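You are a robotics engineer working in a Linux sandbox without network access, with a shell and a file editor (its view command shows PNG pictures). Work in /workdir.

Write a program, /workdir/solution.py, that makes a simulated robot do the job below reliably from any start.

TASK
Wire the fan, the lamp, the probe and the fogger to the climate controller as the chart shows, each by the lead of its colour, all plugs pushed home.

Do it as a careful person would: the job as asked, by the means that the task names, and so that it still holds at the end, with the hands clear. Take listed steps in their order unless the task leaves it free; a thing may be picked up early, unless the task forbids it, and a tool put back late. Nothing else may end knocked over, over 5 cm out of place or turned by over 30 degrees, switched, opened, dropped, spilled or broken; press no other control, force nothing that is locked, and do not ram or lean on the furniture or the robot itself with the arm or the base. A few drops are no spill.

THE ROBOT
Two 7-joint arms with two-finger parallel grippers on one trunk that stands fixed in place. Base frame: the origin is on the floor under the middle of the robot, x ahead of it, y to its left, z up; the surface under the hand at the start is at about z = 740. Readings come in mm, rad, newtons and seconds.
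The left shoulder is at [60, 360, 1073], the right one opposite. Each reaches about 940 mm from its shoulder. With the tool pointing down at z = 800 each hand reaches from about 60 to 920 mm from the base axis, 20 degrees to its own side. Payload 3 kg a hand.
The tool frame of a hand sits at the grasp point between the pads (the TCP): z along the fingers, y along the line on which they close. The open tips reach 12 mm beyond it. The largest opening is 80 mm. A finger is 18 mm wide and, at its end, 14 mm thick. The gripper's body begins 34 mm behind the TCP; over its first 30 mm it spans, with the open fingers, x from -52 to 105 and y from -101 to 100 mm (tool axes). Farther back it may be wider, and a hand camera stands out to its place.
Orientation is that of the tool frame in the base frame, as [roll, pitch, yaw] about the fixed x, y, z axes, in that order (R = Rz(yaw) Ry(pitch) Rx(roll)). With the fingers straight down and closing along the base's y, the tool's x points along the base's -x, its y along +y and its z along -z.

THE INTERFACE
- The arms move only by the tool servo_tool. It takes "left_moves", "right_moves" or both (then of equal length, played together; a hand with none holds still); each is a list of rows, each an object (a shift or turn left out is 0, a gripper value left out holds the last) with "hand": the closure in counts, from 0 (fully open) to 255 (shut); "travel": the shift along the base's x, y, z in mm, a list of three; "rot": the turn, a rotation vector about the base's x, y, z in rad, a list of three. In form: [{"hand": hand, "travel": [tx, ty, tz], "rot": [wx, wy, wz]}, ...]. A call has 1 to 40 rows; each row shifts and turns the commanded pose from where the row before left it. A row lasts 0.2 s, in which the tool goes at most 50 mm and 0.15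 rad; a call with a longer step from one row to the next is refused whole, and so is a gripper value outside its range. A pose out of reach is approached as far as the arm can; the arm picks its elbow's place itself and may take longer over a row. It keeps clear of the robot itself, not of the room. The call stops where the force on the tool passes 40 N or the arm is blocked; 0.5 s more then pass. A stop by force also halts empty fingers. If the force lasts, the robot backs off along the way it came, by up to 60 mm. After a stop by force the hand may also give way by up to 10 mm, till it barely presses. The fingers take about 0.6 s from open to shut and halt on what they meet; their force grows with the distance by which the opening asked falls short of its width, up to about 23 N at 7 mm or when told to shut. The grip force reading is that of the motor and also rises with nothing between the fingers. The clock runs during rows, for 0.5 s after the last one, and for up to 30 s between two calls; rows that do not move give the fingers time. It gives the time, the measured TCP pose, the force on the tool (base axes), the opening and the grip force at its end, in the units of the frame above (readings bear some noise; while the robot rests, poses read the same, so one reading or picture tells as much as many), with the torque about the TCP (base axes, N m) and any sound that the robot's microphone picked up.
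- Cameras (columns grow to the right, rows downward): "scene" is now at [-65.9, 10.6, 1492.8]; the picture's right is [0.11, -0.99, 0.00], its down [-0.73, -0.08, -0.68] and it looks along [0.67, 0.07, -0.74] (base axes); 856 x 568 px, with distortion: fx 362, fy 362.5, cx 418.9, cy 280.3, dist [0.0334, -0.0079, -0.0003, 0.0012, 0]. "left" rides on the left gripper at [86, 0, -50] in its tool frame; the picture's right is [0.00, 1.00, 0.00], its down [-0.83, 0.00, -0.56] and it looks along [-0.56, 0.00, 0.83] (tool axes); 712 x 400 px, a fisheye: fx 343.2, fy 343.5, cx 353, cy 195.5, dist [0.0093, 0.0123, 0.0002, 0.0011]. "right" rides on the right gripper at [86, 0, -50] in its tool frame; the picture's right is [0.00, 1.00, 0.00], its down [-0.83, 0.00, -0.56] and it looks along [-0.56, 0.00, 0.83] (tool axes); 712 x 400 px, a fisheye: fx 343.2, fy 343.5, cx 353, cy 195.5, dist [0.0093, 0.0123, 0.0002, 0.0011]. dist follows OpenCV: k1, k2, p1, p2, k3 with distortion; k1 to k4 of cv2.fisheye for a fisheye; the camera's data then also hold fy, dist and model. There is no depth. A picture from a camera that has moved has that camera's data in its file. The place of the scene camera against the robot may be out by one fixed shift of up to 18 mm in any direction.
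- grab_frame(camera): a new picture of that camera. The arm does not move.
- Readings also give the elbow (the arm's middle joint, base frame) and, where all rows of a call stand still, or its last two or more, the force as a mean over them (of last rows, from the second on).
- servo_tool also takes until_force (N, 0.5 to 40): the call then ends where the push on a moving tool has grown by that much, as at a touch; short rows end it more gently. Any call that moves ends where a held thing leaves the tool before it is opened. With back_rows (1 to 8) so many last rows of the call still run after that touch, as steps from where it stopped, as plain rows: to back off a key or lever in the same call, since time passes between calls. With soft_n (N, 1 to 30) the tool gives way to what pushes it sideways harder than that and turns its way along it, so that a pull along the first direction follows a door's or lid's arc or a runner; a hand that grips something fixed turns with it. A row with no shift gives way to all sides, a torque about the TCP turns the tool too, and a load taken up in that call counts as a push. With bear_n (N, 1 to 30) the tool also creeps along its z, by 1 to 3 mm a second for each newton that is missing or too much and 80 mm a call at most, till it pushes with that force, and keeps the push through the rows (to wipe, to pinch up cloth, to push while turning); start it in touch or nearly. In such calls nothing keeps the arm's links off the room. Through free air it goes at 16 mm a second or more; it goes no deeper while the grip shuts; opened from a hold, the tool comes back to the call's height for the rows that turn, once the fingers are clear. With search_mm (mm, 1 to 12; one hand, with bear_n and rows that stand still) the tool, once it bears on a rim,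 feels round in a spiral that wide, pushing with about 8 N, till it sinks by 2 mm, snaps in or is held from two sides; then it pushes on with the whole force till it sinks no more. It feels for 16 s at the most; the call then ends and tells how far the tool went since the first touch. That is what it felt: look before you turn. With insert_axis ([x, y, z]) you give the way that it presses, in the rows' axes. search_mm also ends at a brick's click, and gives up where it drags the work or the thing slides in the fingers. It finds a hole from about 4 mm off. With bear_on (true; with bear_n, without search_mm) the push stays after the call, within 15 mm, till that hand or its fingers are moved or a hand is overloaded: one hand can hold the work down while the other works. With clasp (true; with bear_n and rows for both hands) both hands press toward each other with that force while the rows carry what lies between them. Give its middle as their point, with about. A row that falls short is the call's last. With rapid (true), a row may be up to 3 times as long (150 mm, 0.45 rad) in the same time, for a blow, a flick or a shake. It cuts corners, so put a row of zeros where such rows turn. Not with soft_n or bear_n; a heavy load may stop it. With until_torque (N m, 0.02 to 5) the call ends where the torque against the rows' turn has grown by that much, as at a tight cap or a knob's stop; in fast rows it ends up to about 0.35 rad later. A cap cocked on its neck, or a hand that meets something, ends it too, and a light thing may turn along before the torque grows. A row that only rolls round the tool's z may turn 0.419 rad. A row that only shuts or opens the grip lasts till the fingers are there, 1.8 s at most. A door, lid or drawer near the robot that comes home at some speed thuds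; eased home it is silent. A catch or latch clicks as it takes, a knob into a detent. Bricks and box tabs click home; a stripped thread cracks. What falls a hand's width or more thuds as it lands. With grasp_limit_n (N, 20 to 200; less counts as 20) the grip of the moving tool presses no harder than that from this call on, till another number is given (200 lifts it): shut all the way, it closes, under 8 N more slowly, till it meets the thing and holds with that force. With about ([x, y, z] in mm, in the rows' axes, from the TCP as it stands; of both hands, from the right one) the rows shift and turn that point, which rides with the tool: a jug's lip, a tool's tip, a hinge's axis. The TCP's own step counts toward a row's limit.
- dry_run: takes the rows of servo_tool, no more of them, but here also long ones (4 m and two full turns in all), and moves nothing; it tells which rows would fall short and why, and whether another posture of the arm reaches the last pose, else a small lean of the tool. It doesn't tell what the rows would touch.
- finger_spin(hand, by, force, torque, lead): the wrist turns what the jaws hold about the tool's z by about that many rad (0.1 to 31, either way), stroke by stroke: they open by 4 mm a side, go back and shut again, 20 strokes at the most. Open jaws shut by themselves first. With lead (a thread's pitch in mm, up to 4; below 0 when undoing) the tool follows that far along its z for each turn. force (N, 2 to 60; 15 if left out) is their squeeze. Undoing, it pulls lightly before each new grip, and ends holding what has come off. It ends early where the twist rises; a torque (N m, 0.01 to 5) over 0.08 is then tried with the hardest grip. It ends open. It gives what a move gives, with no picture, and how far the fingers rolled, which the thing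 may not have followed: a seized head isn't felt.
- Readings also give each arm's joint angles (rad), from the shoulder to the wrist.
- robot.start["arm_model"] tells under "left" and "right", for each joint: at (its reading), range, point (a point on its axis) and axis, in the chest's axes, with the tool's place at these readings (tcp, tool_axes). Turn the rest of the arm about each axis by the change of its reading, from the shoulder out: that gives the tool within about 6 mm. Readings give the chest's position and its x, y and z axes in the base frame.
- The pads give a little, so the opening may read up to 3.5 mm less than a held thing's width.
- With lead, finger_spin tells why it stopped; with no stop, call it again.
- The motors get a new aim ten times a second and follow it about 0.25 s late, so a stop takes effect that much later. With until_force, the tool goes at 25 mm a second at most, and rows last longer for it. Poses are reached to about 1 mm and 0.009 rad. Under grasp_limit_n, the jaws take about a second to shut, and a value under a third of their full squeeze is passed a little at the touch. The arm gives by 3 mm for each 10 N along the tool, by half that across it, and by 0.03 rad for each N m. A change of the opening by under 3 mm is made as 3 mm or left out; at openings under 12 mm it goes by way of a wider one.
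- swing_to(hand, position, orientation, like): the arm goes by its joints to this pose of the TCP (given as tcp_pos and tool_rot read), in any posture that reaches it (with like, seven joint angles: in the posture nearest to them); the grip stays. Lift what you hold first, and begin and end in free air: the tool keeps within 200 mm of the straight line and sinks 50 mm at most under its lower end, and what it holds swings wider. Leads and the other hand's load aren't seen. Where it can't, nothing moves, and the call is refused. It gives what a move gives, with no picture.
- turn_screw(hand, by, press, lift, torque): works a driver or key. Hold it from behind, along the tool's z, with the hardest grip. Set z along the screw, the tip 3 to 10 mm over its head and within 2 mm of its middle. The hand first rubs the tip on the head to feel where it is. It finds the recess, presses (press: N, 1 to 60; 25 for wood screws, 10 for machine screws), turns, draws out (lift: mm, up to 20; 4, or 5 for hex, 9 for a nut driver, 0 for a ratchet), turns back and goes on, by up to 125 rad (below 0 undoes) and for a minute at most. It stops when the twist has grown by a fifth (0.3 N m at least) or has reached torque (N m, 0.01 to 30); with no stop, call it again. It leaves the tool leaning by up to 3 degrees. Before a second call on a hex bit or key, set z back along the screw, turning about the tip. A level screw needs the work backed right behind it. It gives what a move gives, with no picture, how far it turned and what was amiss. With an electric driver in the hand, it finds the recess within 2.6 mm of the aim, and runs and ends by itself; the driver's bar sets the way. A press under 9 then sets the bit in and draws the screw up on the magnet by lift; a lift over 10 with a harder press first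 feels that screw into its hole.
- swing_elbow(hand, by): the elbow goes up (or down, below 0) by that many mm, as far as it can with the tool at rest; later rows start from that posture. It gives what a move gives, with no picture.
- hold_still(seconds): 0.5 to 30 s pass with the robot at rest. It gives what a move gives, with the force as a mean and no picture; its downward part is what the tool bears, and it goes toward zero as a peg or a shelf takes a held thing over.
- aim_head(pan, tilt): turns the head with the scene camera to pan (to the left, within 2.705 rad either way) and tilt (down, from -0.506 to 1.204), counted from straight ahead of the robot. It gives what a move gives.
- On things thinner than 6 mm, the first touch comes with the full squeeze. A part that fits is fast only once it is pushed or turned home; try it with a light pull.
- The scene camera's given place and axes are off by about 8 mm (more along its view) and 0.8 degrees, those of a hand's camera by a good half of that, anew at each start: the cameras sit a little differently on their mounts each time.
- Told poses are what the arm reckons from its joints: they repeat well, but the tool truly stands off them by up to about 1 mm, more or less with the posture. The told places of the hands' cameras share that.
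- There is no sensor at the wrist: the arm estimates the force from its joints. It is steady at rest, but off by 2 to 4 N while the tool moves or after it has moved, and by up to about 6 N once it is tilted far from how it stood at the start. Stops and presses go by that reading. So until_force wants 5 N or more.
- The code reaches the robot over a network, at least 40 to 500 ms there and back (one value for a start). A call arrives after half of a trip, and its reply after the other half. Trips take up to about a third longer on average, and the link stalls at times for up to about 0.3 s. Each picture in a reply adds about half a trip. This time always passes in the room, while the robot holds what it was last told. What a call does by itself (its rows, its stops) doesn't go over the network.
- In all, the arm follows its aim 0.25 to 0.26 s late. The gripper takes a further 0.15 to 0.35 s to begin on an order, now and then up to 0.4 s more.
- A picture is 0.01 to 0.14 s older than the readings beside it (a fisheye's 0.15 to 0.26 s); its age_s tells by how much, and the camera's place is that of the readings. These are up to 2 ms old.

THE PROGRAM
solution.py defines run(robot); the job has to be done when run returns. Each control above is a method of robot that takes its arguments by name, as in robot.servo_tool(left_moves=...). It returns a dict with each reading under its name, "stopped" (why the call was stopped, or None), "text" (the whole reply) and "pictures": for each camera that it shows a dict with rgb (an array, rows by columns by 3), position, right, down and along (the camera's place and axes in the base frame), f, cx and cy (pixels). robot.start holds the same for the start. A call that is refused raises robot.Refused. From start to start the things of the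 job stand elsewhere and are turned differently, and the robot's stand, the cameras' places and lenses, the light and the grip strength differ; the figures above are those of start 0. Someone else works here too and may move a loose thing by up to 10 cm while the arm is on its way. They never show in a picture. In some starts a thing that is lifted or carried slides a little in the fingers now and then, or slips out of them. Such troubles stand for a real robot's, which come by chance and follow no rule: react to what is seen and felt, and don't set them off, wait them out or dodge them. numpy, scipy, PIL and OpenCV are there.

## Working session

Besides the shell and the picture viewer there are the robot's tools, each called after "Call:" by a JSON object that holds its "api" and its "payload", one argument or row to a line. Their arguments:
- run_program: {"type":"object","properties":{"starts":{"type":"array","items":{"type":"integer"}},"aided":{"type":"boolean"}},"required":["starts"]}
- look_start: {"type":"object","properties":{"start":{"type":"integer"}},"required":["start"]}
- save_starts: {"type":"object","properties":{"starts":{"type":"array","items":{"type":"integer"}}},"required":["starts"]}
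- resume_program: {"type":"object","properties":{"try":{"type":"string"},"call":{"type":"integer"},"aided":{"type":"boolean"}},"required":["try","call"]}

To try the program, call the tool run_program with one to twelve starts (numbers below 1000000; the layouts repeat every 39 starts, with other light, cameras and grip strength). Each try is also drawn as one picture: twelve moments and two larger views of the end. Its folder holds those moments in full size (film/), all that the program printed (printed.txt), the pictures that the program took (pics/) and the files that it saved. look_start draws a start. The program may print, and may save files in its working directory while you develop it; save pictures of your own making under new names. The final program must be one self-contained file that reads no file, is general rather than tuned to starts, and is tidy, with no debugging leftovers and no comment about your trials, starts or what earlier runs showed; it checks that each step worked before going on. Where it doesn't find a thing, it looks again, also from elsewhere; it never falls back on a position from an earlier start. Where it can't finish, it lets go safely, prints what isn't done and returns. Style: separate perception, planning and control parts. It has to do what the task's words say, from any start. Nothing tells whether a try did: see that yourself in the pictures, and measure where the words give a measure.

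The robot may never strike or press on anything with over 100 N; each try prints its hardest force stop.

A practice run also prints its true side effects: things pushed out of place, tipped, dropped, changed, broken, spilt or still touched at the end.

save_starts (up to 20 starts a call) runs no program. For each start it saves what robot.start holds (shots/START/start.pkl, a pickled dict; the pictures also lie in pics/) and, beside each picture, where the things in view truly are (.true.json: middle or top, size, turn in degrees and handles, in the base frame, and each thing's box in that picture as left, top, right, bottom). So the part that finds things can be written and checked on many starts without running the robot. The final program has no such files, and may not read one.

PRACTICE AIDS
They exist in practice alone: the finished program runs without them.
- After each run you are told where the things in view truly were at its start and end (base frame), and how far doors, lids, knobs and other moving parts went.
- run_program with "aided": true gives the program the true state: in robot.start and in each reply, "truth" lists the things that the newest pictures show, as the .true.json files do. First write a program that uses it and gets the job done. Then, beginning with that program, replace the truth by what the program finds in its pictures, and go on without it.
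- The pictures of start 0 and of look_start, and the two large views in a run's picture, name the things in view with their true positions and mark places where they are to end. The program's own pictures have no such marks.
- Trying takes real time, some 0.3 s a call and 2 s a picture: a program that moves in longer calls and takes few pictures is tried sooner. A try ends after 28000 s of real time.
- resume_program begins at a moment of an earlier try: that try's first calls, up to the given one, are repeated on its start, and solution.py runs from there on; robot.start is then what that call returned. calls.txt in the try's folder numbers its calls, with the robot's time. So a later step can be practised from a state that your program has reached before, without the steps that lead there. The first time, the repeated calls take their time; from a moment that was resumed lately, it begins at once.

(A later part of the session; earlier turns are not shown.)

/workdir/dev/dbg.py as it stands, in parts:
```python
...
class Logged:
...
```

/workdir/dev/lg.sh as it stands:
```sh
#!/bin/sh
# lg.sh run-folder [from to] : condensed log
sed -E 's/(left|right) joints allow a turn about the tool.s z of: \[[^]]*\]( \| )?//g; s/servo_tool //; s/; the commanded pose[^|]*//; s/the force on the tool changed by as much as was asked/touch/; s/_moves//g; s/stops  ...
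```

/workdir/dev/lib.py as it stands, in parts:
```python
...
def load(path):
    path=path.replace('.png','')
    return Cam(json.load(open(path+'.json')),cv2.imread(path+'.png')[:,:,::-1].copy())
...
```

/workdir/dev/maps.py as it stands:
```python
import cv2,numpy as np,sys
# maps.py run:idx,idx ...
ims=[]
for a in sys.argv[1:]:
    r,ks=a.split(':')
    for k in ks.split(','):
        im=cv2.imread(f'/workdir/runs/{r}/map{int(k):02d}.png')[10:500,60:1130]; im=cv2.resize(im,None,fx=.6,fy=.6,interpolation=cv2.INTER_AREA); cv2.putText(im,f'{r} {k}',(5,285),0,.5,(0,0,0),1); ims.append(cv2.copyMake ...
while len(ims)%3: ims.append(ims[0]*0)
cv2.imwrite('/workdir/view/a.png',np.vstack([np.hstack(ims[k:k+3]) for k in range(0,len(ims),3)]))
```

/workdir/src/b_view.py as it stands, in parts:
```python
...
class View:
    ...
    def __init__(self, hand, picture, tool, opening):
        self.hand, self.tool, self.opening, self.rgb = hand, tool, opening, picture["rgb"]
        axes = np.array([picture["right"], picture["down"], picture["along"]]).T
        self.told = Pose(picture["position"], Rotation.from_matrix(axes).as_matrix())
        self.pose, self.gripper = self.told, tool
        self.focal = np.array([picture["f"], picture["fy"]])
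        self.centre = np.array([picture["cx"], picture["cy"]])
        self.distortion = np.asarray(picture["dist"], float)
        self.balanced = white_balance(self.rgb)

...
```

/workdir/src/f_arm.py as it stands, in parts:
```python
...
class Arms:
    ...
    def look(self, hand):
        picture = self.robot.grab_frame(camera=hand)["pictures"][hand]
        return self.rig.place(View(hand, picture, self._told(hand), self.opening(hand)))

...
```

View /workdir/runs/018_start4/film.png

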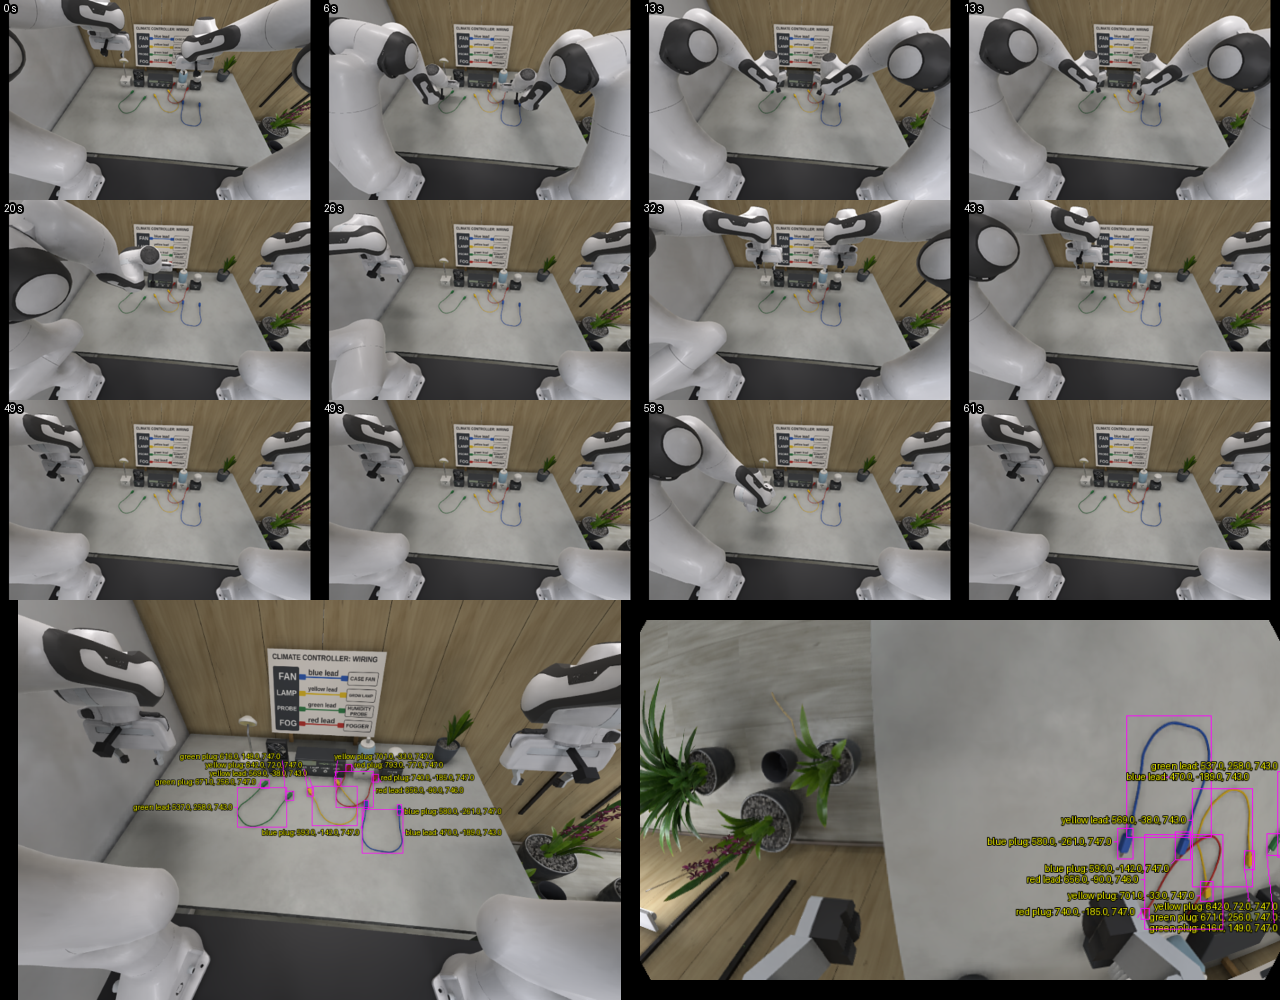

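```bash
cd /workdir && for s in 0 4 13 14 20 22; do echo == $s; grep -E '^## (\[|!!)' runs/015_start$s/log.txt | cut -c4-170 | head -22; done; ls runs/015_start13/*.png | wc -l; python dev/maps.py 015_start13:1,2,3,4,5,6,7,8,9,10,11,12
```

```text
== 0
[1] call 24 views 4 plan 0.6s carry left blue [-298.3 -138.8] -> [-276.  360.] | r02w<b y02w g02w<y b02w
[2] call 42 views 4 plan 0.1s wire right red [ -45.2 -147.4] -2 -> -181 | r02w y02w g02w<y b02w
[3] call 66 views 4 plan 0.0s wire right red [-32.1 -27.8] 4 -> -72 | r11 y02w g02w<y b02w
[4] call 90 views 4 plan 0.5s carry left yellow [-278.6   70.8] -> [-391.   40.] | r20 y02w g02w<y b02w
[5] call 107 views 4 plan 0.8s carry left green [-198.9  179.8] -> [-276. -180.] | r20 y02w g02w b02w
[6] call 124 views 4 plan 0.1s wire left yellow [-213.3   -7.9] 11 -> 17 | r20 y02w g02w b02w
[7] call 148 views 4 plan 0.0s wire left yellow [-200.3  105.1] 46 -> 281 | r20 y11 g02w b02w
[8] call 172 views 4 plan 0.3s carry right green [-288.9 -182. ] -> [-276. -300.] | r20 y20 g02w b02w
[9] call 189 views 4 plan 0.2s wire right green [ -92.9 -339.8] 5 -> -291 | r20 y20 g02w b02w
[10] call 213 views 4 plan 0.0s wire right green [ -99.3 -250.5] -17 -> -27 | r20 y20 g11 b02w
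[11] call 237 views 4 plan 0.1s carry left blue [-281.   367.3] -> [-276.  140.] | r20 y20 g20 b02w
[12] call 254 views 4 plan 0.1s wire left blue [-99.  181.5] -10 -> 170 | r20 y20 g20 b02w
[13] call 278 views 4 plan 0.0s wire left blue [-98.8  96.8] 6 -> 61 | r20 y20 g20 b11
[14] call 302 views 4 plan 0.0s none | r20 y20 g20 b20
== 4
[1] call 24 views 4 plan 0.6s carry left green [-260.5  250.3] -> [-276.  380.] | r02w y02w<r g02w b02w
!! green lead: stopped in row 12 (left hand): the arm was blocked; the commanded pose is now the measured one
[2] call 32 views 4 plan 0.4s carry left green [-264.6  244. ] -> [-284.  380.] | r02w y02w<r g02w b02w
!! green lead: stopped in row 14 (left hand): the arm was blocked; the commanded pose is now the measured one
[3] call 40 views 4 plan 0.5s carry left green [-252.3  260.7] -> [-288.  380.] | r02w y02w<r g02w b02w
!! green lead: stopped in row 15 (left hand): the arm was blocked (forearm on something outside); the commanded pose is now the measured one
[4] call 48 views 4 plan 0.5s carry left green [-267.7  232.7] -> [-296.  380.] | r02w y02w<r g02w b02w
!! green lead: stopped in row 11 (left hand): the arm was blocked (forearm on something outside); the commanded pose is now the measured one
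[5] call 67 views 4 plan 0.1s carry left blue [-333.2 -215.5] -> [-276.  160.] | r02w y02w<r g02w b02w
[6] call 84 views 4 plan 0.1s wire left blue [-94. 201.] -9 -> 177 | r02w y02w<r g02w b02w
[7] call 108 views 4 plan 0.0s wire left blue [-96.7 117.4] 9 -> 69 | r02w y02w<r g02w b11
[8] call 132 views 4 plan 0.6s carry right red [-148.9  -97.2] -> [-276. -360.] | r02w y02w<r g02w b20
[9] call 149 views 4 plan 0.5s carry left yellow [-225.6 -111.4] -> [-276.  180.] | r02w y02w g02w b20
[10] call 166 views 4 plan 0.1s carry right red [-280.8 -363.3] -> [-276. -120.] | r02w y02w g02w b20
[11] call 183 views 4 plan 0.1s wire right red [ -97.2 -167. ] 9 -> -173 | r02w y02w g02w b20
[12] call 207 views 4 plan 0.0s wire right red [-80.3 -73.1] 1 -> -64 | r11 y02w g02w b20
[13] call 231 views 4 plan 0.8s carry left green [-298.3  411.7] -> [-276. -180.] | r20 y02w g02w b20
[14] call 249 views 4 plan 0.2s carry left yellow [-283.6  171.1] -> [-276.  280.] | r20 y02w g02w b20
[15] call 273 views 8 plan 0.2s wire left yellow [-96.3 324.1] -11 -> 286 | r20 y02w g02w<y b20
[16] call 297 views 4 plan 0.0s wire left yellow [-97.9 234. ] 16 -> 25 | r20 y11 g02w<y b20
[17] call 321 views 4 plan 0.1s carry right green [-286.2 -186.8] -> [-351. -280.] | r20 y20 g02w<y b20
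[18] call 338 views 4 plan 0.1s wire right green [-169. -322.] 8 -> -283 | r20 y20 g02w b20
== 13
[1] call 24 views 4 plan 0.9s carry left green [-157.4  284.5] -> [-391. -340.] | r02w<b y02w g02w b02w
[2] call 42 views 4 plan 0.1s wire left yellow [-51.9  10. ] 6 -> 23 | r02w<b y02w g02w b02w
[3] call 66 views 4 plan 0.0s wire left yellow [-54.8 129.3] -3 -> 285 | r02w<b y11 g02w b02w
[4] call 90 views 4 plan 0.4s carry left blue [-267.2 -148.5] -> [-276.  160.] | r02w<b y20 g02w b02w
[5] call 107 views 4 plan 0.2s wire left blue [-98.6 201.7] -11 -> 175 | r02w y20 g02w b02w
[6] call 131 views 4 plan 0.0s wire left blue [-100.   116.5] 2 -> 67 | r02w y20 g02w b11
[7] call 155 views 4 plan 0.2s carry right red [-213.1 -221.5] -> [-276. -120.] | r02w y20 g02w b20
[8] call 172 views 4 plan 0.2s wire right red [-101.5  -72.5] -8 -> -65 | r02w y20 g02w b20
[9] call 196 views 4 plan 0.0s wire right red [ -94.2 -163.7] 7 -> -174 | r11 y20 g02w b20
[10] call 220 views 4 plan 0.6s carry left green [-400.4 -340.1] -> [-311. -260.] | r20 y20 g02w b20
[11] call 237 views 4 plan 0.5s carry right green [-320.6 -253. ] -> [-276. -260.] | r20 y20 g02w b20
[12] call 254 views 4 plan 0.5s carry right green [-285.2 -260.7] -> [-276. -280.] | r20 y20 g02w b20
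[13] call 271 views 4 plan 0.4s carry right green [-283.6 -280.3] -> [-276. -300.] | r20 y20 g02w b20
[14] call 288 views 4 plan 0.5s carry right green [-283.7 -300.5] -> [-276. -260.] | r20 y20 g02w b20
[15] call 305 views 4 plan 0.5s carry right green [-283.8 -261. ] -> [-276. -300.] | r20 y20 g02w b20
[16] call 322 views 4 plan 0.5s carry right green [-283.7 -299.6] -> [-276. -260.] | r20 y20 g02w b20
[17] call 339 views 4 plan 0.4s carry right green [-284.6 -260.6] -> [-276. -280.] | r20 y20 g02w b20
[18] call 356 views 4 plan 0.4s carry right green [-283.9 -279.6] -> [-276. -320.] | r20 y20 g02w b20
[19] call 373 views 4 plan 0.5s carry right green [-283.1 -318.3] -> [-276. -260.] | r20 y20 g02w b20
[20] call 390 views 4 plan 0.5s carry right green [-284.4 -260.4] -> [-276. -300.] | r20 y20 g02w b20
[21] call 407 views 4 plan 0.5s carry right green [-283.7 -300.9] -> [-276. -260.] | r20 y20 g02w b20
[22] call 424 views 4 plan 0.5s carry right green [-283.2 -261. ] -> [-276. -300.] | r20 y20 g02w b20
== 14
[1] call 24 views 4 plan 0.5s carry right blue [-319.1 -210.8] -> [-276. -360.] | r02w<b y02w<r g02w b02w
[2] call 41 views 4 plan 0.1s carry right red [-225.7  -50.8] -> [-276. -120.] | r02w y02w<r g02w b02w
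[3] call 58 views 4 plan 0.1s carry right red [-283.1 -121.3] -> [-276. -140.] | r02w y02w g02w b02w
[4] call 75 views 4 plan 0.1s wire right red [ -97.2 -187.2] 11 -> -173 | r02w y02w g02w b02w
[5] call 99 views 4 plan 0.0s wire right red [-100.4  -92.8] -7 -> -64 | r11 y02w g02w b02w
[6] call 123 views 4 plan 0.5s carry left green [-240.9  360.7] -> [-276. -160.] | r20 y02w g02w b02w
[7] call 141 views 4 plan 0.1s carry left yellow [-226.3   -3.1] -> [-276.  160.] | r20 y02w g02w b02w
[8] call 158 views 4 plan 0.1s wire left yellow [-94.5 204.2] -13 -> 288 | r20 y02w g02w<y b02w
[9] call 182 views 4 plan 0.0s wire left yellow [-97.7 111.6] -23 -> 24 | r20 y11 g02w<y b02w
[10] call 206 views 4 plan 0.3s carry right blue [-279.1 -354.2] -> [-391.   80.] | r20 y20 g02w<y b02w
[11] call 224 views 4 plan 0.2s wire left blue [-211.7   38.2] 13 -> 68 | r20 y20 g02w b02w
[12] call 248 views 4 plan 0.0s SHIFT left blue [-257.7   60.7] -> [-201.7  168.3] | r20 y20 g02w b11
[13] call 265 views 4 plan 0.0s SHIFT left blue [-210.9  167.7] -> [-205.7  191.1] | r20 y20 g02w<y b11
[14] call 282 views 4 plan 0.0s SHIFT left blue [-210.8  183. ] -> [-206.3  186.2] | r20 y20 g02w<y b11
[15] call 299 views 4 plan 0.0s SHIFT left blue [-203.2  187. ] -> [-202.2  185.9] | r20 y20 g02w<y b11
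[16] call 316 views 4 plan 0.0s SHIFT left blue [-200.4  184.1] -> [-198.7  180.5] | r20 y20 g02w b11
[17] call 333 views 4 plan 0.0s SHIFT left blue [-203.4  174.7] -> [-205.3  189.4] | r20 y20 g02w<y b11
[18] call 350 views 4 plan 0.0s SHIFT left blue [-212.1  166.6] -> [-204.9  190. ] | r20 y20 g02w<y b11
[19] call 367 views 4 plan 0.0s SHIFT left blue [-212.8  172.1] -> [-204.5  192. ] | r20 y20 g02w<y b11
[20] call 384 views 4 plan 0.0s SHIFT left blue [-214.5  172.8] -> [-204.5  190.6] | r20 y20 g02w b11
[21] call 401 views 4 plan 0.0s SHIFT left blue [-201.9  188. ] -> [-197.4  188.2] | r20 y20 g02w b11
[22] call 418 views 4 plan 0.0s SHIFT left blue [-212.7  178.3] -> [-201.4  185.8] | r20 y20 g02w<y b11
== 20
[1] call 24 views 4 plan 0.6s carry right red [-210.4    2.4] -> [-320. -380.] | r02w y02w<r g02w b02w
[2] call 41 views 4 plan 0.3s carry left green [-326.4  197.9] -> [-276.  380.] | r02w y02w g02w b02w
[3] call 58 views 4 plan 0.1s carry left yellow [-241.2   21.4] -> [-276.  160.] | r02w y02w g02w b02w
[4] call 75 views 4 plan 0.1s wire left yellow [-94.6 201.3] -13 -> 290 | r02w y02w g02w b02w
[5] call 99 views 4 plan 0.0s wire left yellow [-96.5 115.3] -23 -> 25 | r02w y11 g02w b02w
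[6] call 123 views 4 plan 0.3s carry left blue [-295.2 -239.7] -> [-276.  160.] | r02w y20 g02w b02w
[7] call 140 views 4 plan 0.1s carry right red [-311.2 -431.9] -> [-276. -120.] | r02w y20 g02w b02w
[8] call 157 views 4 plan 0.1s wire right red [ -91.7 -171.5] 17 -> -172 | r02w y20 g02w b02w
[9] call 181 views 4 plan 0.0s wire right red [-98.1 -77.4] -0 -> -63 | r11 y20 g02w b02w
[10] call 205 views 4 plan 0.4s carry left blue [-285.9  159.3] -> [-391.   80.] | r20 y20 g02w b02w
[11] call 222 views 4 plan 0.2s wire left blue [-213.5   34. ] 11 -> 69 | r20 y20 g02w b02w
[12] call 246 views 4 plan 0.0s wire left blue [-193.7  143.2] 43 -> 179 | r20 y20 g02w b11
!! blue lead: the plug is not held well: the fingers are 16.5 mm apart
[13] call 263 views 4 plan 0.0s wire left blue [-193.6  143.4] 46 -> 179 | r20 y20 g02w b11
[14] call 287 views 4 plan 0.6s carry left green [-285.2  379.9] -> [-311. -260.] | r20 y20 g02w b20
[15] call 305 views 4 plan 0.1s wire right green [-122.  -294.4] 9 -> -282 | r20 y20 g02w b20
[16] call 329 views 4 plan 0.0s wire right green [-121.3 -207.2] 3 -> -19 | r20 y20 g11 b20
[17] call 353 views 4 plan 0.0s none | r20 y20 g20 b20
== 22
[1] call 24 views 4 plan 0.8s carry right green [-342.5  200.9] -> [-276. -280.] | r02w<y<b y02w g02w b02w
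[2] call 42 views 4 plan 0.1s carry left yellow [-315.3   28.3] -> [-276.  160.] | r02w<y<b y02w g02w b02w
[3] call 59 views 4 plan 0.1s wire left yellow [-99.4 114.1] 6 -> 28 | r02w<b y02w g02w b02w
[4] call 83 views 4 plan 0.0s wire left yellow [-90.5 200. ] 17 -> 291 | r02w<b y11 g02w b02w
[5] call 107 views 4 plan 0.3s carry left blue [-168.1 -142.8] -> [-300.  160.] | r02w<b y20 g02w b02w
[6] call 124 views 4 plan 0.2s wire right red [-125.6 -127.2] -10 -> -169 | r02w y20 g02w b02w
[7] call 148 views 4 plan 0.0s wire right red [-100.2  -10.5] 16 -> -60 | r11 y20 g02w b02w
[8] call 172 views 4 plan 0.3s wire right green [ -90.1 -319.2] 6 -> -279 | r20 y20 g02w b02w
[9] call 196 views 4 plan 0.0s wire right green [-104.  -230.4] -14 -> -16 | r20 y20 g11 b02w
[10] call 220 views 4 plan 0.1s carry left blue [-302.3  184.7] -> [-391.  120.] | r20 y20 g20 b02w
[11] call 237 views 4 plan 0.1s carry left blue [-394.   119.5] -> [-276.  160.] | r20 y20 g20 b02w
[12] call 254 views 4 plan 0.1s wire left blue [-100.7  205.9] -19 -> 181 | r20 y20 g20 b02w
[13] call 278 views 4 plan 0.0s wire left blue [-95.1 138.8] -6 -> 73 | r20 y20 g20 b11
[14] call 302 views 4 plan 0.0s none | r20 y20 g20 b20
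46
```

View /workdir/view/a.png

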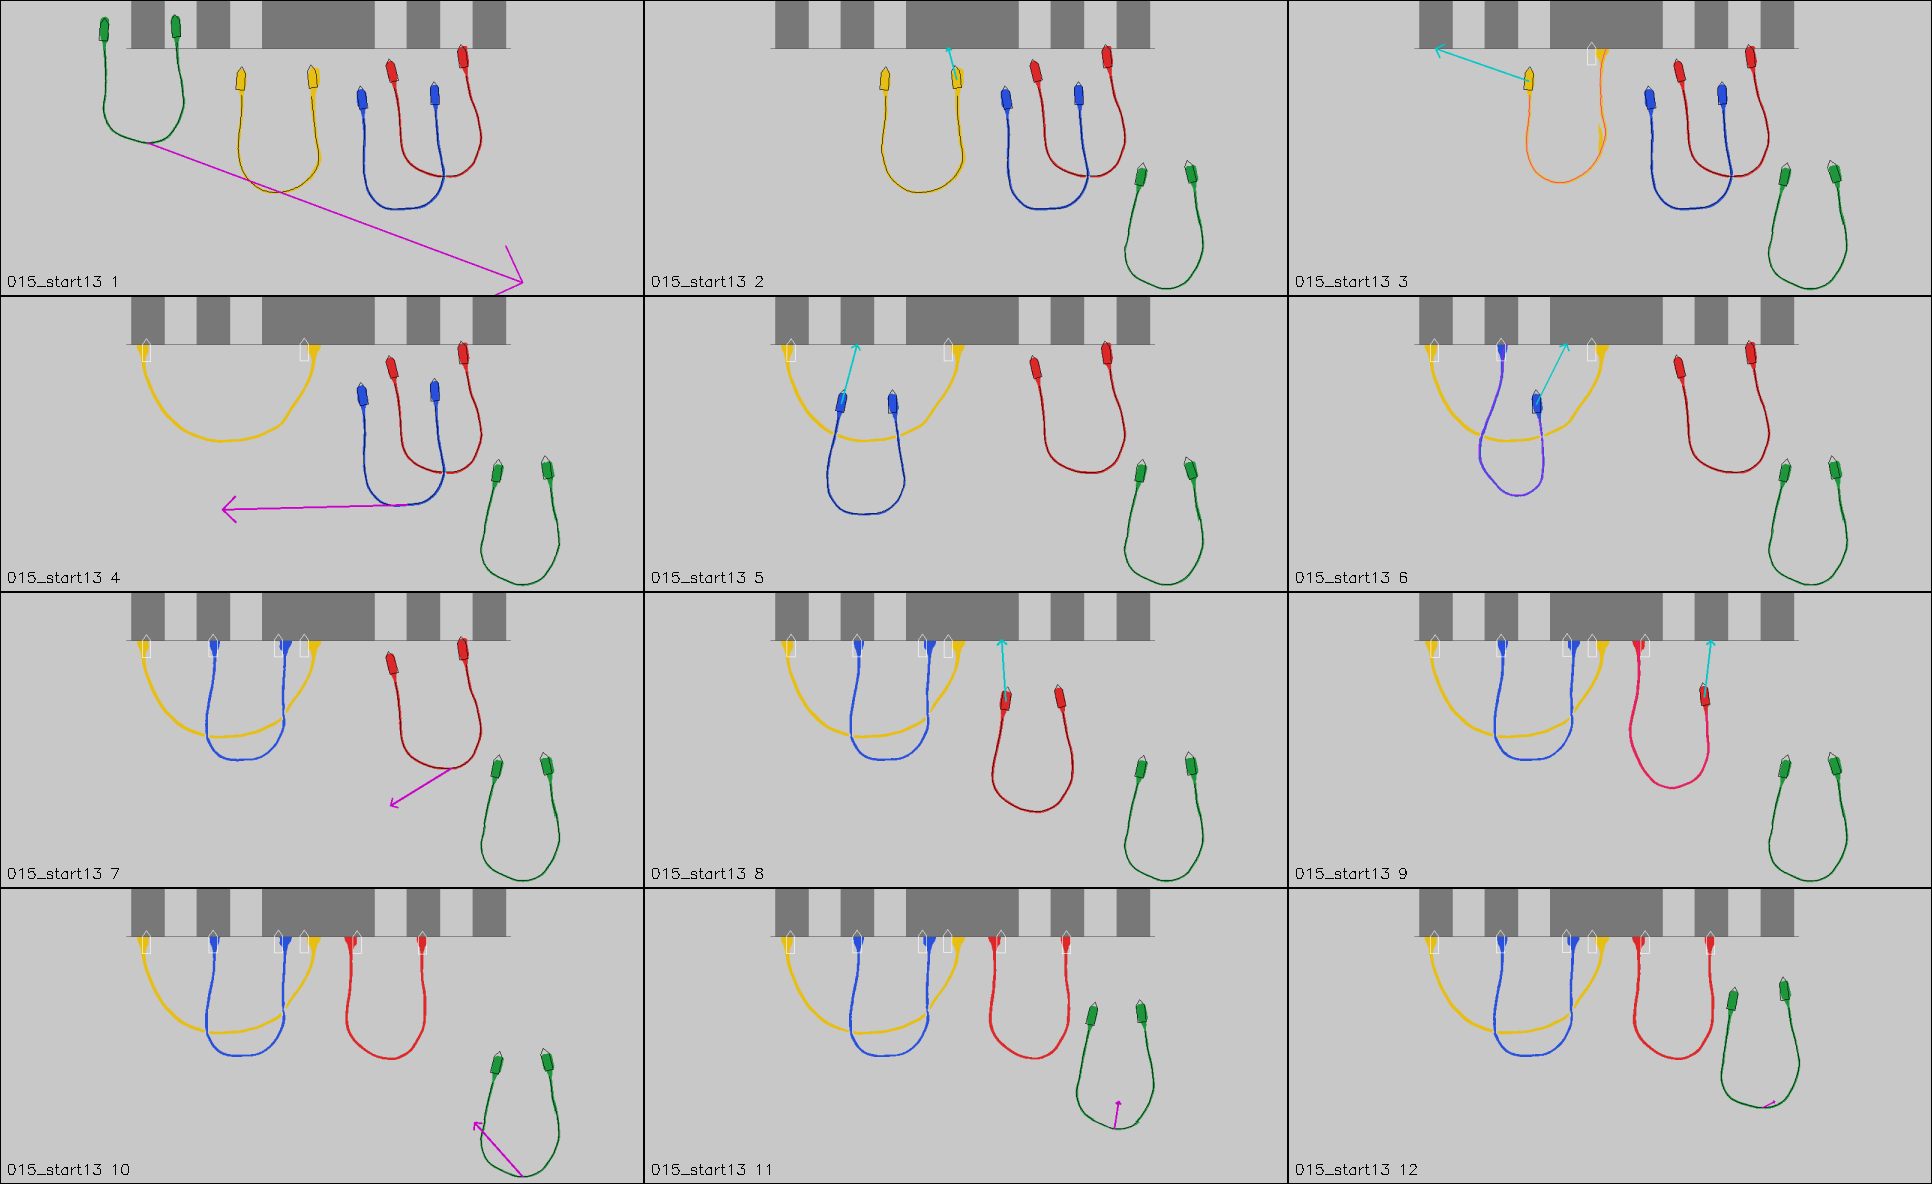

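```bash
cd /workdir && for s in 0 4 13 14 20 22; do echo == $s; grep -E '^## seat' runs/015_start$s/log.txt | cut -c4-170; done; python dev/maps.py 015_start20:7,10,12 015_start22:6,10,11 015_start14:10,11,12
```

```text
== 0
seat red -181 [ 0.5  0.1 -0.7] true [ 0.6 -0.3 -0.2 -0.1]
seat red -72 [-1.  -0.3 -0.1] true [ 1.   0.  -0.2 -0.1]
seat yellow 17 [-0.5  0.3 -0.1] true [ 1.1  0.4 -0.1 -0.1]
seat yellow 281 [-0.6 -0.6 -0.2] true [ 1.4  1.7 -0.  -0.1]
seat green -291 [-1.4  0.4 -0.1] true [ 0.6 -0.5  0.2 -0.1]
seat green -27 [-0.4 -0.2 -0.1] true [ 1.1  0.2 -0.2 -0.1]
seat blue 170 [-0.7  0.2 -0.1] true [ 1.4  0.8  0.  -0.1]
seat blue 61 [ 0.4  0.4 -0. ] true [ 1.1  0.5 -0.  -0.1]
== 4
seat blue 177 [-0.5  0.  -0.1] true [-1.5 -0.2  0.1 -0.7]
seat blue 69 [-0.6 -0.2 -0.3] true [-0.2  0.2 -0.3  0.3]
seat red -173 [ 1.3  0.3 -1.2] true [ 0.5 -0.1 -0.4  0.3]
seat red -64 [-0.1 -0.1 -0.2] true [ 0.5 -0.2 -0.2  0.3]
seat yellow 286 [ 2.9  1.1 -1.2] true [-2.2 -1.  -0.1  0.3]
seat yellow 25 [-0.8 -0.5 -1. ] true [ 0.2  0.1 -0.4 -0.7]
seat green -283 [-1.6  0.1 -0.1] true [ 0.9  0.  -0.   0.3]
seat green -20 [-1.8  0.8 -0.1] true [ 0.4 -0.1 -0.3  0.3]
== 13
seat yellow 23 [-0.7 -0.5  0. ] true [-0.6  0.5 -0.3  0.1]
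seat yellow 285 [ 0.3  0.8 -0.3] true [-1.6 -0.5 -0.2  0.1]
seat blue 175 [ 0.5 -0.1  0. ] true [-1.2 -0.  -0.1  0.1]
seat blue 67 [-0.5  0.1 -0. ] true [-0.8  0.5 -0.2  0.1]
seat red -65 [-0.5 -0.2 -0. ] true [-0.6  0.3 -0.4  1.1]
seat red -174 [ 0.5 -0.3 -0.5] true [-0.9  0.1 -0.8  0.1]
== 14
seat red -173 [ 0.8 -0.2 -0.4] true [-1.6 -0.7 -0.2 -0.1]
seat red -64 [-0.3  0.3 -0. ] true [-0.8 -0.8 -0.1  0.9]
seat yellow 288 [ 0.4 -0.4 -1.3] true [-0.4  0.2  1.4 -0.1]
seat yellow 24 [ 0.1  0.4 -0.1] true [-0.6 -0.5 -0.1 -0.1]
seat blue 68 [ 0.7  0.3 -0. ] true [-0.6 -0.4  0.  -0.1]
== 20
seat yellow 290 [ 0.1 -1.2 -0.4] true [ 0.4  1.3 -0.6 -0. ]
seat yellow 25 [-0.6  0.5 -0.1] true [ 0.7 -1.   0.1 -0. ]
seat red -172 [ 1.7  0.3 -1.5] true [ 0.1 -0.7 -0.  -0. ]
seat red -63 [ 0.3  0.1 -1.1] true [ 0.5 -1.   0.2 -0. ]
seat blue 69 [-0.7  0.9 -0.1] true [ 0.8 -0.7 -0.1 -0. ]
seat blue 179 [-0.1  0.1 -0.1] true [ 0.6  0.2 -0.2 -0. ]
seat green -282 [-0.9 -0.2 -0.3] true [ 0.4 -0.5 -0.1 -0. ]
seat green -19 [-0.2  0.4 -0.7] true [ 0.6 -1.   0.2 -0. ]
== 22
seat yellow 28 [-1.  -0.  -0.2] true [0.  0.  1.1 0. ]
seat yellow 291 [ 0.9 -0.1 -0.8] true [-0.6 -0.   0.2  0. ]
seat red -169 [ 1.4 -0.1 -1. ] true [-0.1 -0.6 -0.   0. ]
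seat red -60 [-0.4 -0.1 -0.1] true [ 0.2 -0.2  0.1  0. ]
seat green -279 [-0.8  0.2 -0.2] true [ 0.2 -0.7  0.2  0. ]
seat green -16 [-1.5 -0.4 -0.3] true [ 1.2 -0.1  1.2  0. ]
seat blue 181 [-0.7 -0.1 -0. ] true [-0.2  0.   0.3  0. ]
seat blue 73 [-0.7 -0.1 -0.1] true [-0.1  0.1 -0.8  0. ]
```

View /workdir/view/a.png

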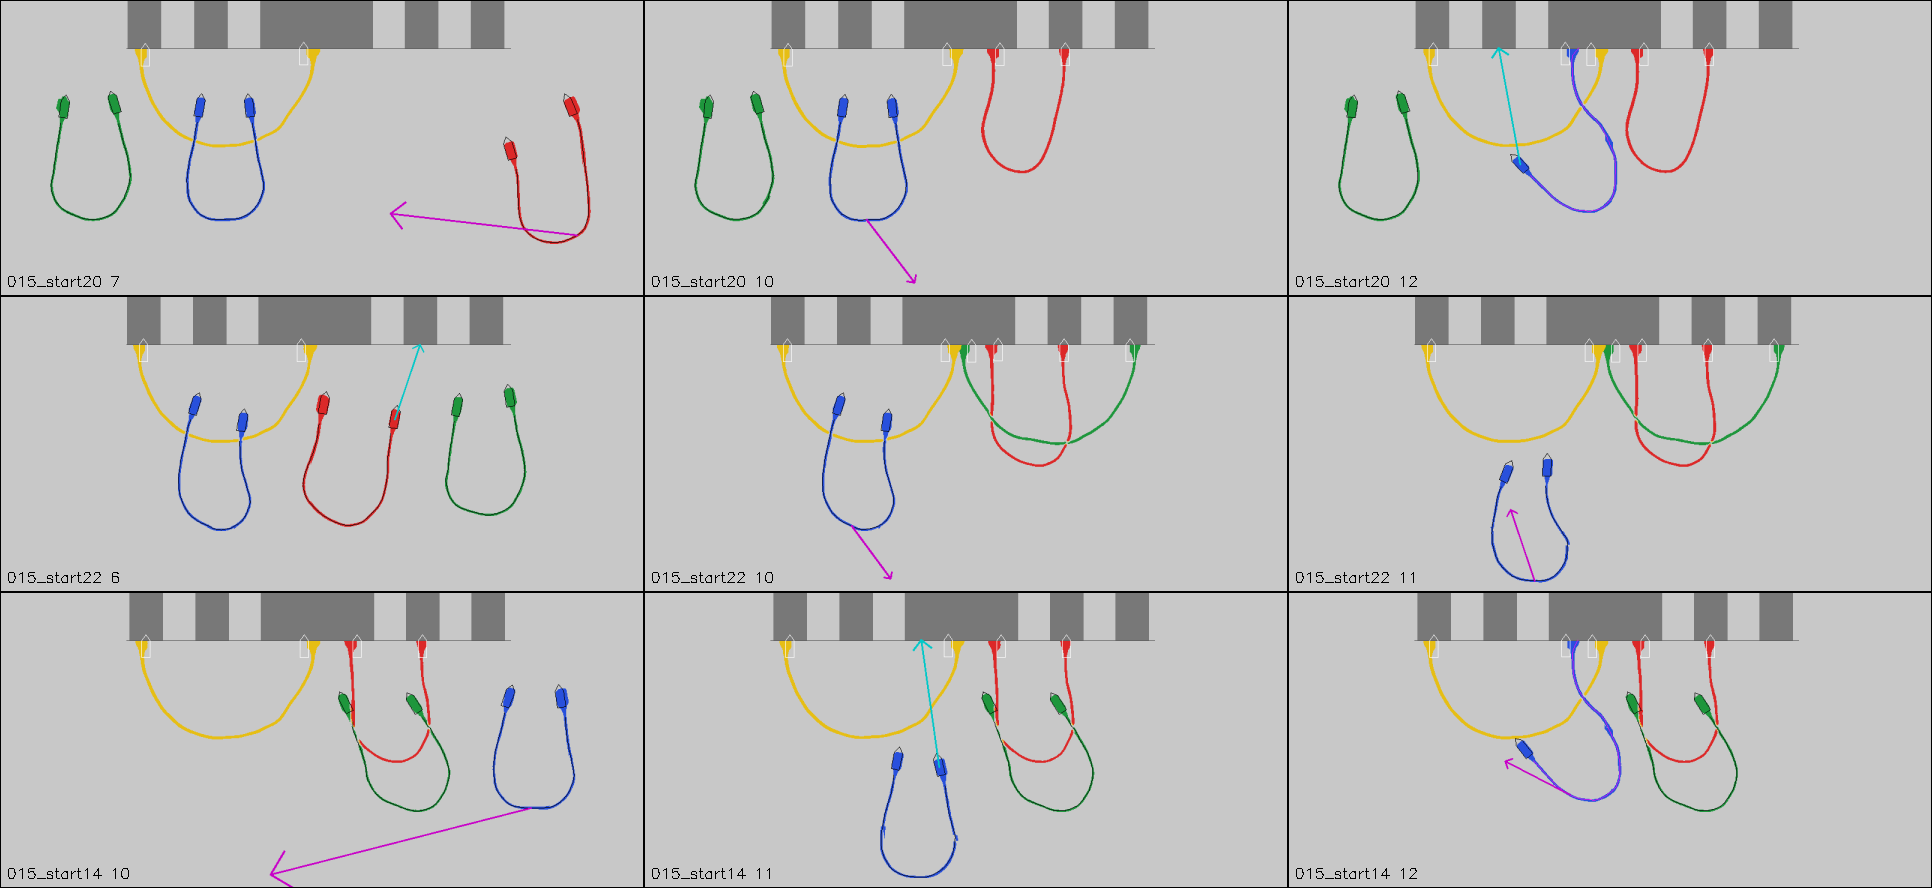

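```bash
cd /workdir && cat > dev/t9.py <<'EOF'
import pickle,numpy as np,cv2
ims=[]
for s in range(26):
    st=pickle.load(open(f'/workdir/shots/{s}/start.pkl','rb')); p=st['pictures']['scene']
    R=np.array([p['right'],p['down'],p['along']]); K=np.array([[p['f'],0,p['cx']],[0,p['fy'],p['cy']],[0,0,1]])
    xs=np.arange(1000,150,-5.); ys=np.arange(850,-750,-5.)
    Y,X=np.meshgrid(ys,xs); P=np.stack([X,Y,np.full(X.shape,740.)],-1).reshape(-1,3)
    q=cv2.projectPoints((P-p['position'])@R.T,np.zeros(3),np.zeros(3),K,np.array(p['dist']))[0].reshape(*X.shape,2).astype(np.float32)
    im=cv2.remap(p['rgb'],q[...,0],q[...,1],cv2.INTER_LINEAR)[:,:,::-1].copy()
    for y in (700,600): cv2.line(im,(int((850-y)/5),0),(int((850-y)/5),25),(0,0,255),1); cv2.line(im,(int((850-y)/5),150),(int((850-y)/5),170),(0,0,255),1)
    cv2.putText(im,str(s),(150,160),0,.5,(0,255,255),1); ims.append(im)
while len(ims)%5: ims.append(ims[0]*0)
cv2.imwrite('view/a.png',np.vstack([np.hstack(ims[k:k+5]) for k in range(0,len(ims),5)]))
EOF
python dev/t9.py
```

```text
(no output)
```

View /workdir/view/a.png

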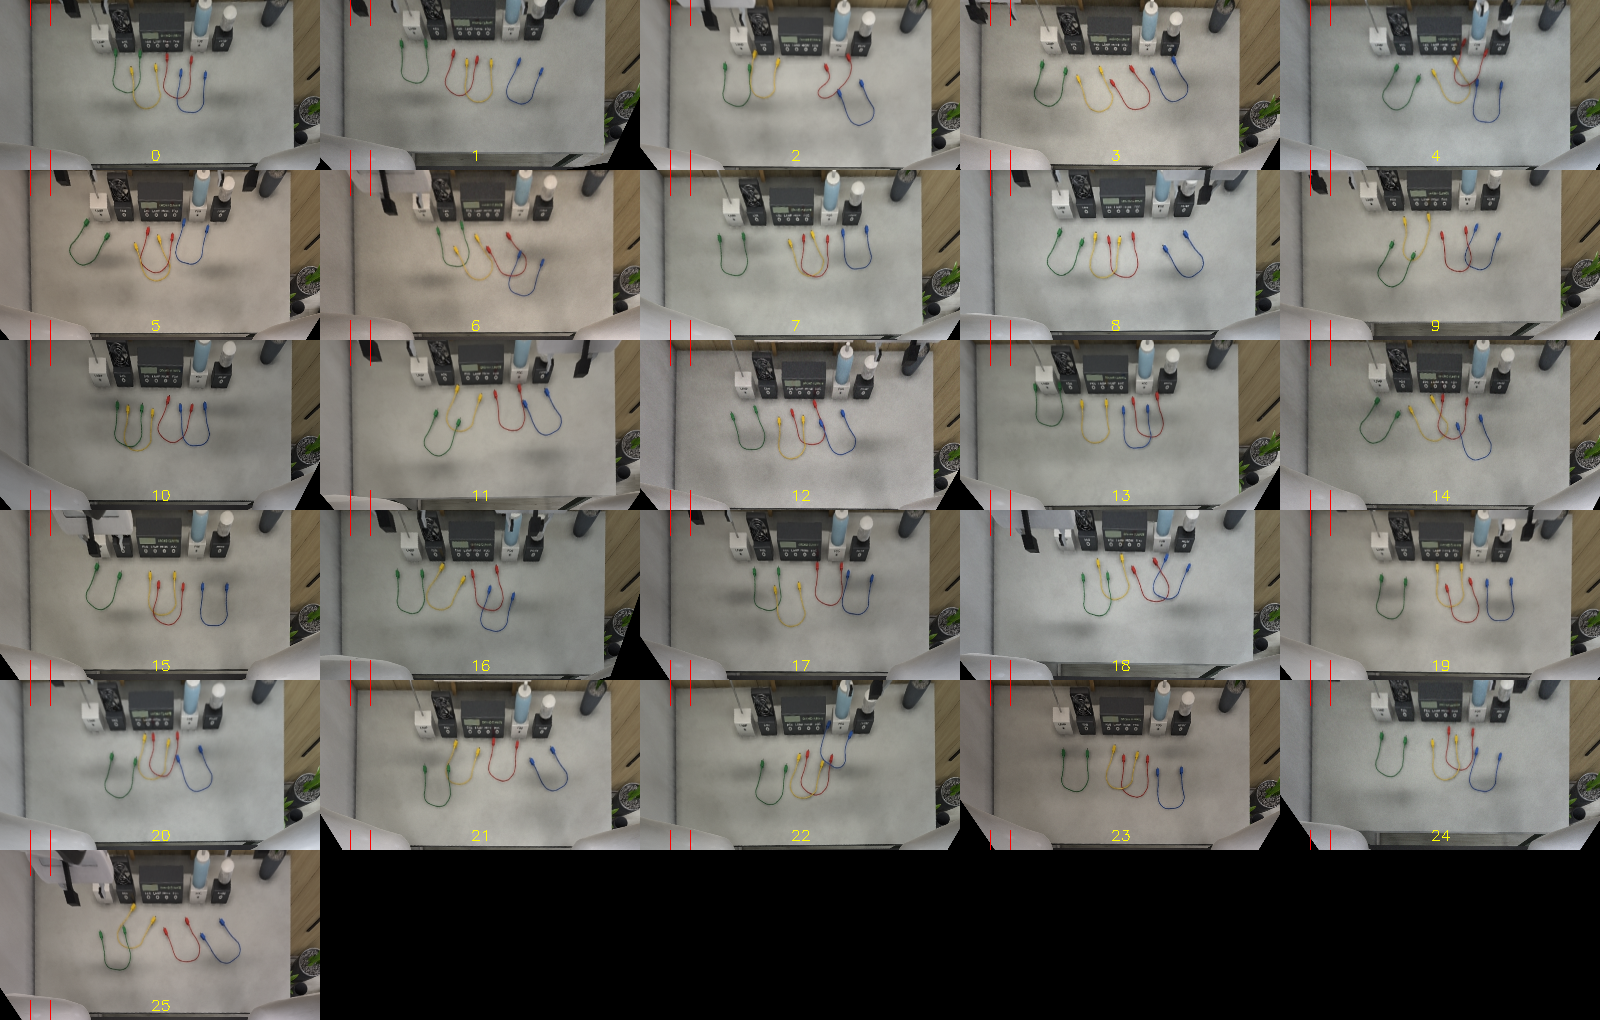

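```bash
cd /workdir && for s in 0 4 20 22; do echo == $s; grep -E '^## (held|  nominal)' runs/015_start$s/log.txt | cut -c4-170 | paste - - ; done; W=200 dev/lg.sh 015_start22 59 84
```

```text
== 0
held [ 3.2  0.4 -0.6] [-0.   1.6 -0. ] err [ 3.3 -0.2 -0.3 -0.1]	  nominal err [ 0.1 -0.6  0.3 -0.1]
held [ 1.4  0.1 -0. ] [0.  0.6 0. ] err [ 2.6 -0.6 -0.2 -0.1]	  nominal err [ 1.3 -0.6 -0.2 -0.1]
held [1.7 0.1 1.6] [-0.   0.3 -0. ] err [ 3.7  0.6  1.4 -0.1]	  nominal err [ 2.1  0.5 -0.2 -0.1]
held [ 1.8 -0.3  1.1] [-0.  -0.1 -0. ] err [ 2.8  1.   1.1 -0.7]	  nominal err [ 0.9  1.2  0.  -0.7]
held [ 4.6  0.1 -0.2] [-0.   0.6 -0. ] err [ 4.3  0.3 -0.7  0.1]	  nominal err [-0.3  0.2 -0.6  0.1]
held [ 4.5  0.3 -0.4] [0.  0.6 0. ] err [ 3.9  0.2 -0.4 -0.2]	  nominal err [-0.5 -0.1 -0.  -0.2]
held [ 2.8 -0.3  1.8] [-0.   0.9 -0. ] err [4.1 0.4 1.5 1.2]	  nominal err [ 1.3  0.7 -0.3  1.2]
held [3.7 0.2 2. ] [ 0.   0.8 -0. ] err [4.3 0.5 1.2 0.8]	  nominal err [ 0.6  0.4 -0.8  0.8]
== 4
held [ 7.6  0.6 -1.6] [-0.  -0.5 -0. ] err [ 4.6 -0.5 -1.3 -0.7]	  nominal err [-3.  -1.1  0.3 -0.7]
held [ 5.8  0.6 -1.6] [-0. -0.  0.] err [ 4.4  0.2 -1.3  0. ]	  nominal err [-1.5 -0.3  0.3  0. ]
held [ 9.6 -0.2 -1.4] [-0.  -1.4  0. ] err [ 7.1  0.7 -0.9  0.2]	  nominal err [-2.4  0.9  0.7  0.2]
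held [ 4.9 -0.9 -0. ] [ 0.  -0.7 -0. ] err [ 3.9  0.1 -0.7 -0.4]	  nominal err [-0.9  1.  -0.6 -0.4]
held [ 7.9  0.5 -1.3] [-0.  -0.4 -0. ] err [ 5.3  0.1 -1.4 -0.6]	  nominal err [-2.6 -0.4 -0.1 -0.6]
held [ 8.7  0.6 -0.9] [-0.  -1.2 -0. ] err [ 5.3  0.1 -1.5 -0.5]	  nominal err [-3.3 -0.5 -0.5 -0.5]
held [ 7.9 -0.6 -1.9] [ 0.   0.1 -0. ] err [ 6.3  0.7 -1.6  1.3]	  nominal err [-1.6  1.3  0.3  1.3]
held [ 7.4 -0.7 -0.2] [-0.   0.3  0. ] err [ 4.9  1.8 -1.2  0.3]	  nominal err [-2.6  2.5 -1.   0.3]
== 20
held [ 2.9 -0.5  1. ] [-0.   0.2 -0. ] err [ 2.4  0.3  0.8 -0.2]	  nominal err [-0.5  0.9 -0.2 -0.2]
held [ 2.  -0.6  0.8] [-0.  -0.3  0. ] err [2.3 0.4 0.7 1.1]	  nominal err [ 0.3  1.  -0.1  1.1]
held [4.3 0.3 0.5] [ 0.  -0.3  0. ] err [ 4.2 -0.1 -0.4 -0.9]	  nominal err [-0.1 -0.5 -0.9 -0.9]
held [ 5.5 -0.1 -0.8] [-0.  -2.6 -0. ] err [ 5.3  0.  -0.2 -0.3]	  nominal err [-0.2  0.1  0.9 -0.3]
held [ 1.2 -0.4  0.6] [ 0.  -0.2 -0. ] err [2.3 0.5 0.7 0.1]	  nominal err [1.  1.  0.1 0.1]
held [ 1.9 -0.7  1.3] [-0.  -0.3 -0. ] err [1.7 0.9 0.4 0.2]	  nominal err [-0.3  1.6 -1.   0.2]
held [ 5.4  0.2 -0.5] [0.  0.7 0. ] err [ 4.5  0.  -0.4  0.9]	  nominal err [-0.9 -0.2  0.   0.9]
held [ 5.5  0.1 -0.1] [ 0.  -1.9 -0. ] err [ 5.1  0.7 -0.9 -0. ]	  nominal err [-0.4  0.6 -0.7 -0. ]
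== 22
held [2.9 0.  0.4] [ 0.  -2.5  0. ] err [ 3.1  0.1  0.3 -0. ]	  nominal err [ 0.2  0.1  0.  -0. ]
held [ 4.5 -0.2  0.4] [-0.   0.1 -0. ] err [ 3.3  0.4 -0.3 -0.1]	  nominal err [-1.2  0.6 -0.7 -0.1]
held [ 8.8 -1.2 -0.1] [-0.  -0.8  0. ] err [ 7.4 -1.  -0.2 -0.3]	  nominal err [-1.4  0.2  0.  -0.3]
held [ 4.4 -0.9 -0.3] [ 0.  -0.9 -0. ] err [ 6.2 -0.5  0.2  0.2]	  nominal err [1.8 0.4 0.6 0.2]
held [ 8.7 -1.3  0.1] [ 0.  -1.7 -0. ] err [ 7.1 -1.3 -0.8 -0.8]	  nominal err [-1.5  0.  -0.7 -0.8]
held [ 7.9 -1.4 -2.2] [ 0.  -4.2  0. ] err [ 6.9 -0.9 -0.7 -0. ]	  nominal err [-1.   0.5  1.8 -0. ]
held [ 2.8 -0.2  0.5] [-0.   1.3  0. ] err [ 3.  -0.1  0.1 -0.1]	  nominal err [ 0.2  0.1 -0.5 -0.1]
held [ 6.3 -0.1  0.4] [-0.   0.5 -0. ] err [ 4.9 -0.3 -0.  -0.6]	  nominal err [-1.4 -0.2 -0.5 -0.6]
59 grab right
## [3] call 59 views 4 plan 0.1s wire left yellow [-99.4 114.1] 6 -> 28 | r02w<b y02w g02w b02w
60 130.8 {'left': 17} ([596.0, 143.2, 816.9], [-0.6, 0.6, 0.7], 23.7)  
61 grab left
## near yellow (array([-0.2,  1.1,  0. ]), np.float64(3.3), np.float64(0.76)) err [ 0.3  0.6  0.  -2.4]
62 133.3 {'left': 6} ([628.9, 148.0, 815.3], [-0.9, 1.1, -0.2], 23.7)  
63 134.9 {'left': 4} ([627.6, 147.0, 773.0], [-1.5, 0.6, -1.3], 23.7)  
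64 137.2 {'left': 8, 'until_force': 8.0} ([626.9, 147.4, 755.2], [-1.1, 2.2, 1.6], 23.7)  
65 138.6 {'left': 1} ([627.5, 147.5, 755.4], [-1.0, 1.6, 0.0], 13.3)  
66 140.1 {'left': 4} ([627.8, 147.5, 815.0], [-0.4, -0.1, -0.8], 13.3)  
67 142.4 {'left': 8} ([686.7, 62.1, 780.5], [-0.9, 0.5, 0.3], 13.3)  
68 grab left
## held [2.9 0.  0.4] [ 0.  -2.5  0. ] err [ 3.1  0.1  0.3 -0. ]
##   nominal err [ 0.2  0.1  0.  -0. ]
69 144.0 {'left': 2} ([692.0, 61.5, 780.4], [-2.5, 0.6, -0.8], 13.3)  
70 146.9 {'left': 10, 'until_force': 8.0} ([707.6, 62.0, 779.5], [0.6, 0.7, -1.0], 13.3) STOP stopped in row 10 (left hand): touch
71 148.4 {'left': 4, 'bear_n': 28.0} ([713.4, 61.8, 779.7], [-25.6, 6.4, 2.8], 13.3)  heard: snap
72 150.6 {'left': 1} ([713.3, 61.9, 779.7], [-2.8, 0.8, -0.3], 24.2)  
73 151.7 {'left': 1} ([709.7, 62.1, 791.9], [-0.2, -0.2, -0.4], 24.2)  
74 154.0 {'left': 8} ([681.1, 61.9, 842.4], [-0.3, 0.7, -1.8], 24.2)  
75 grab left
## seat yellow 28 [-1.  -0.  -0.2] true [0.  0.  1.1 0. ]
76 156.3 {'left': 6} ([644.9, 61.6, 989.6], [-0.4, -0.4, -0.4], 24.2)  
77 158.2 {'left': 6} ([584.5, 234.2, 1040.2], [-0.7, 0.8, -1.8], 24.2)  
78 161.0 {'left': 10, 'right': 10} ([585.0, 233.9, 1040.2], [-1.0, -0.5, -1.3], 80.1) ([585.4, -166.6, 1039.9], [-1.2, 0.9, 0.8], 79.6)  
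79 grab left
80 grab right
81 164.4 {'left': 10, 'right': 10} ([449.8, 499.3, 1040.0], [-0.4, 1.3, 0.1], 80.1) ([450.0, -499.9, 1039.8], [-1.3, 1.6, 1.9], 79.6)  
82 grab left
83 grab right
## [4] call 83 views 4 plan 0.0s wire left yellow [-90.5 200. ] 17 -> 291 | r02w<b y11 g02w b02w
84 171.9 {'left': 16} ([605.9, 222.4, 817.1], [-1.5, 0.4, -0.6], 24.2)  
```

```bash
cd /workdir && cat > dev/pull_test.py <<'EOF'
def run(robot):
    robot=Logged(robot)
    def show(o,t): print(t,o['left_tcp_pos'],o['left_ft_force'],o['left_grip_width'],o['stopped'] and o['stopped'][:40],[l for l in o['text'].splitlines() if l.startswith('heard')])
    show(robot.start,'start')
    for k in range(16):
        show(robot.servo_tool(left_moves=[{'travel':[-1.5,0,0]},{},{}]),k)
EOF
cat src/*.py dev/dbg.py dev/pull_test.py > solution.py
```

```text
(no output)
```

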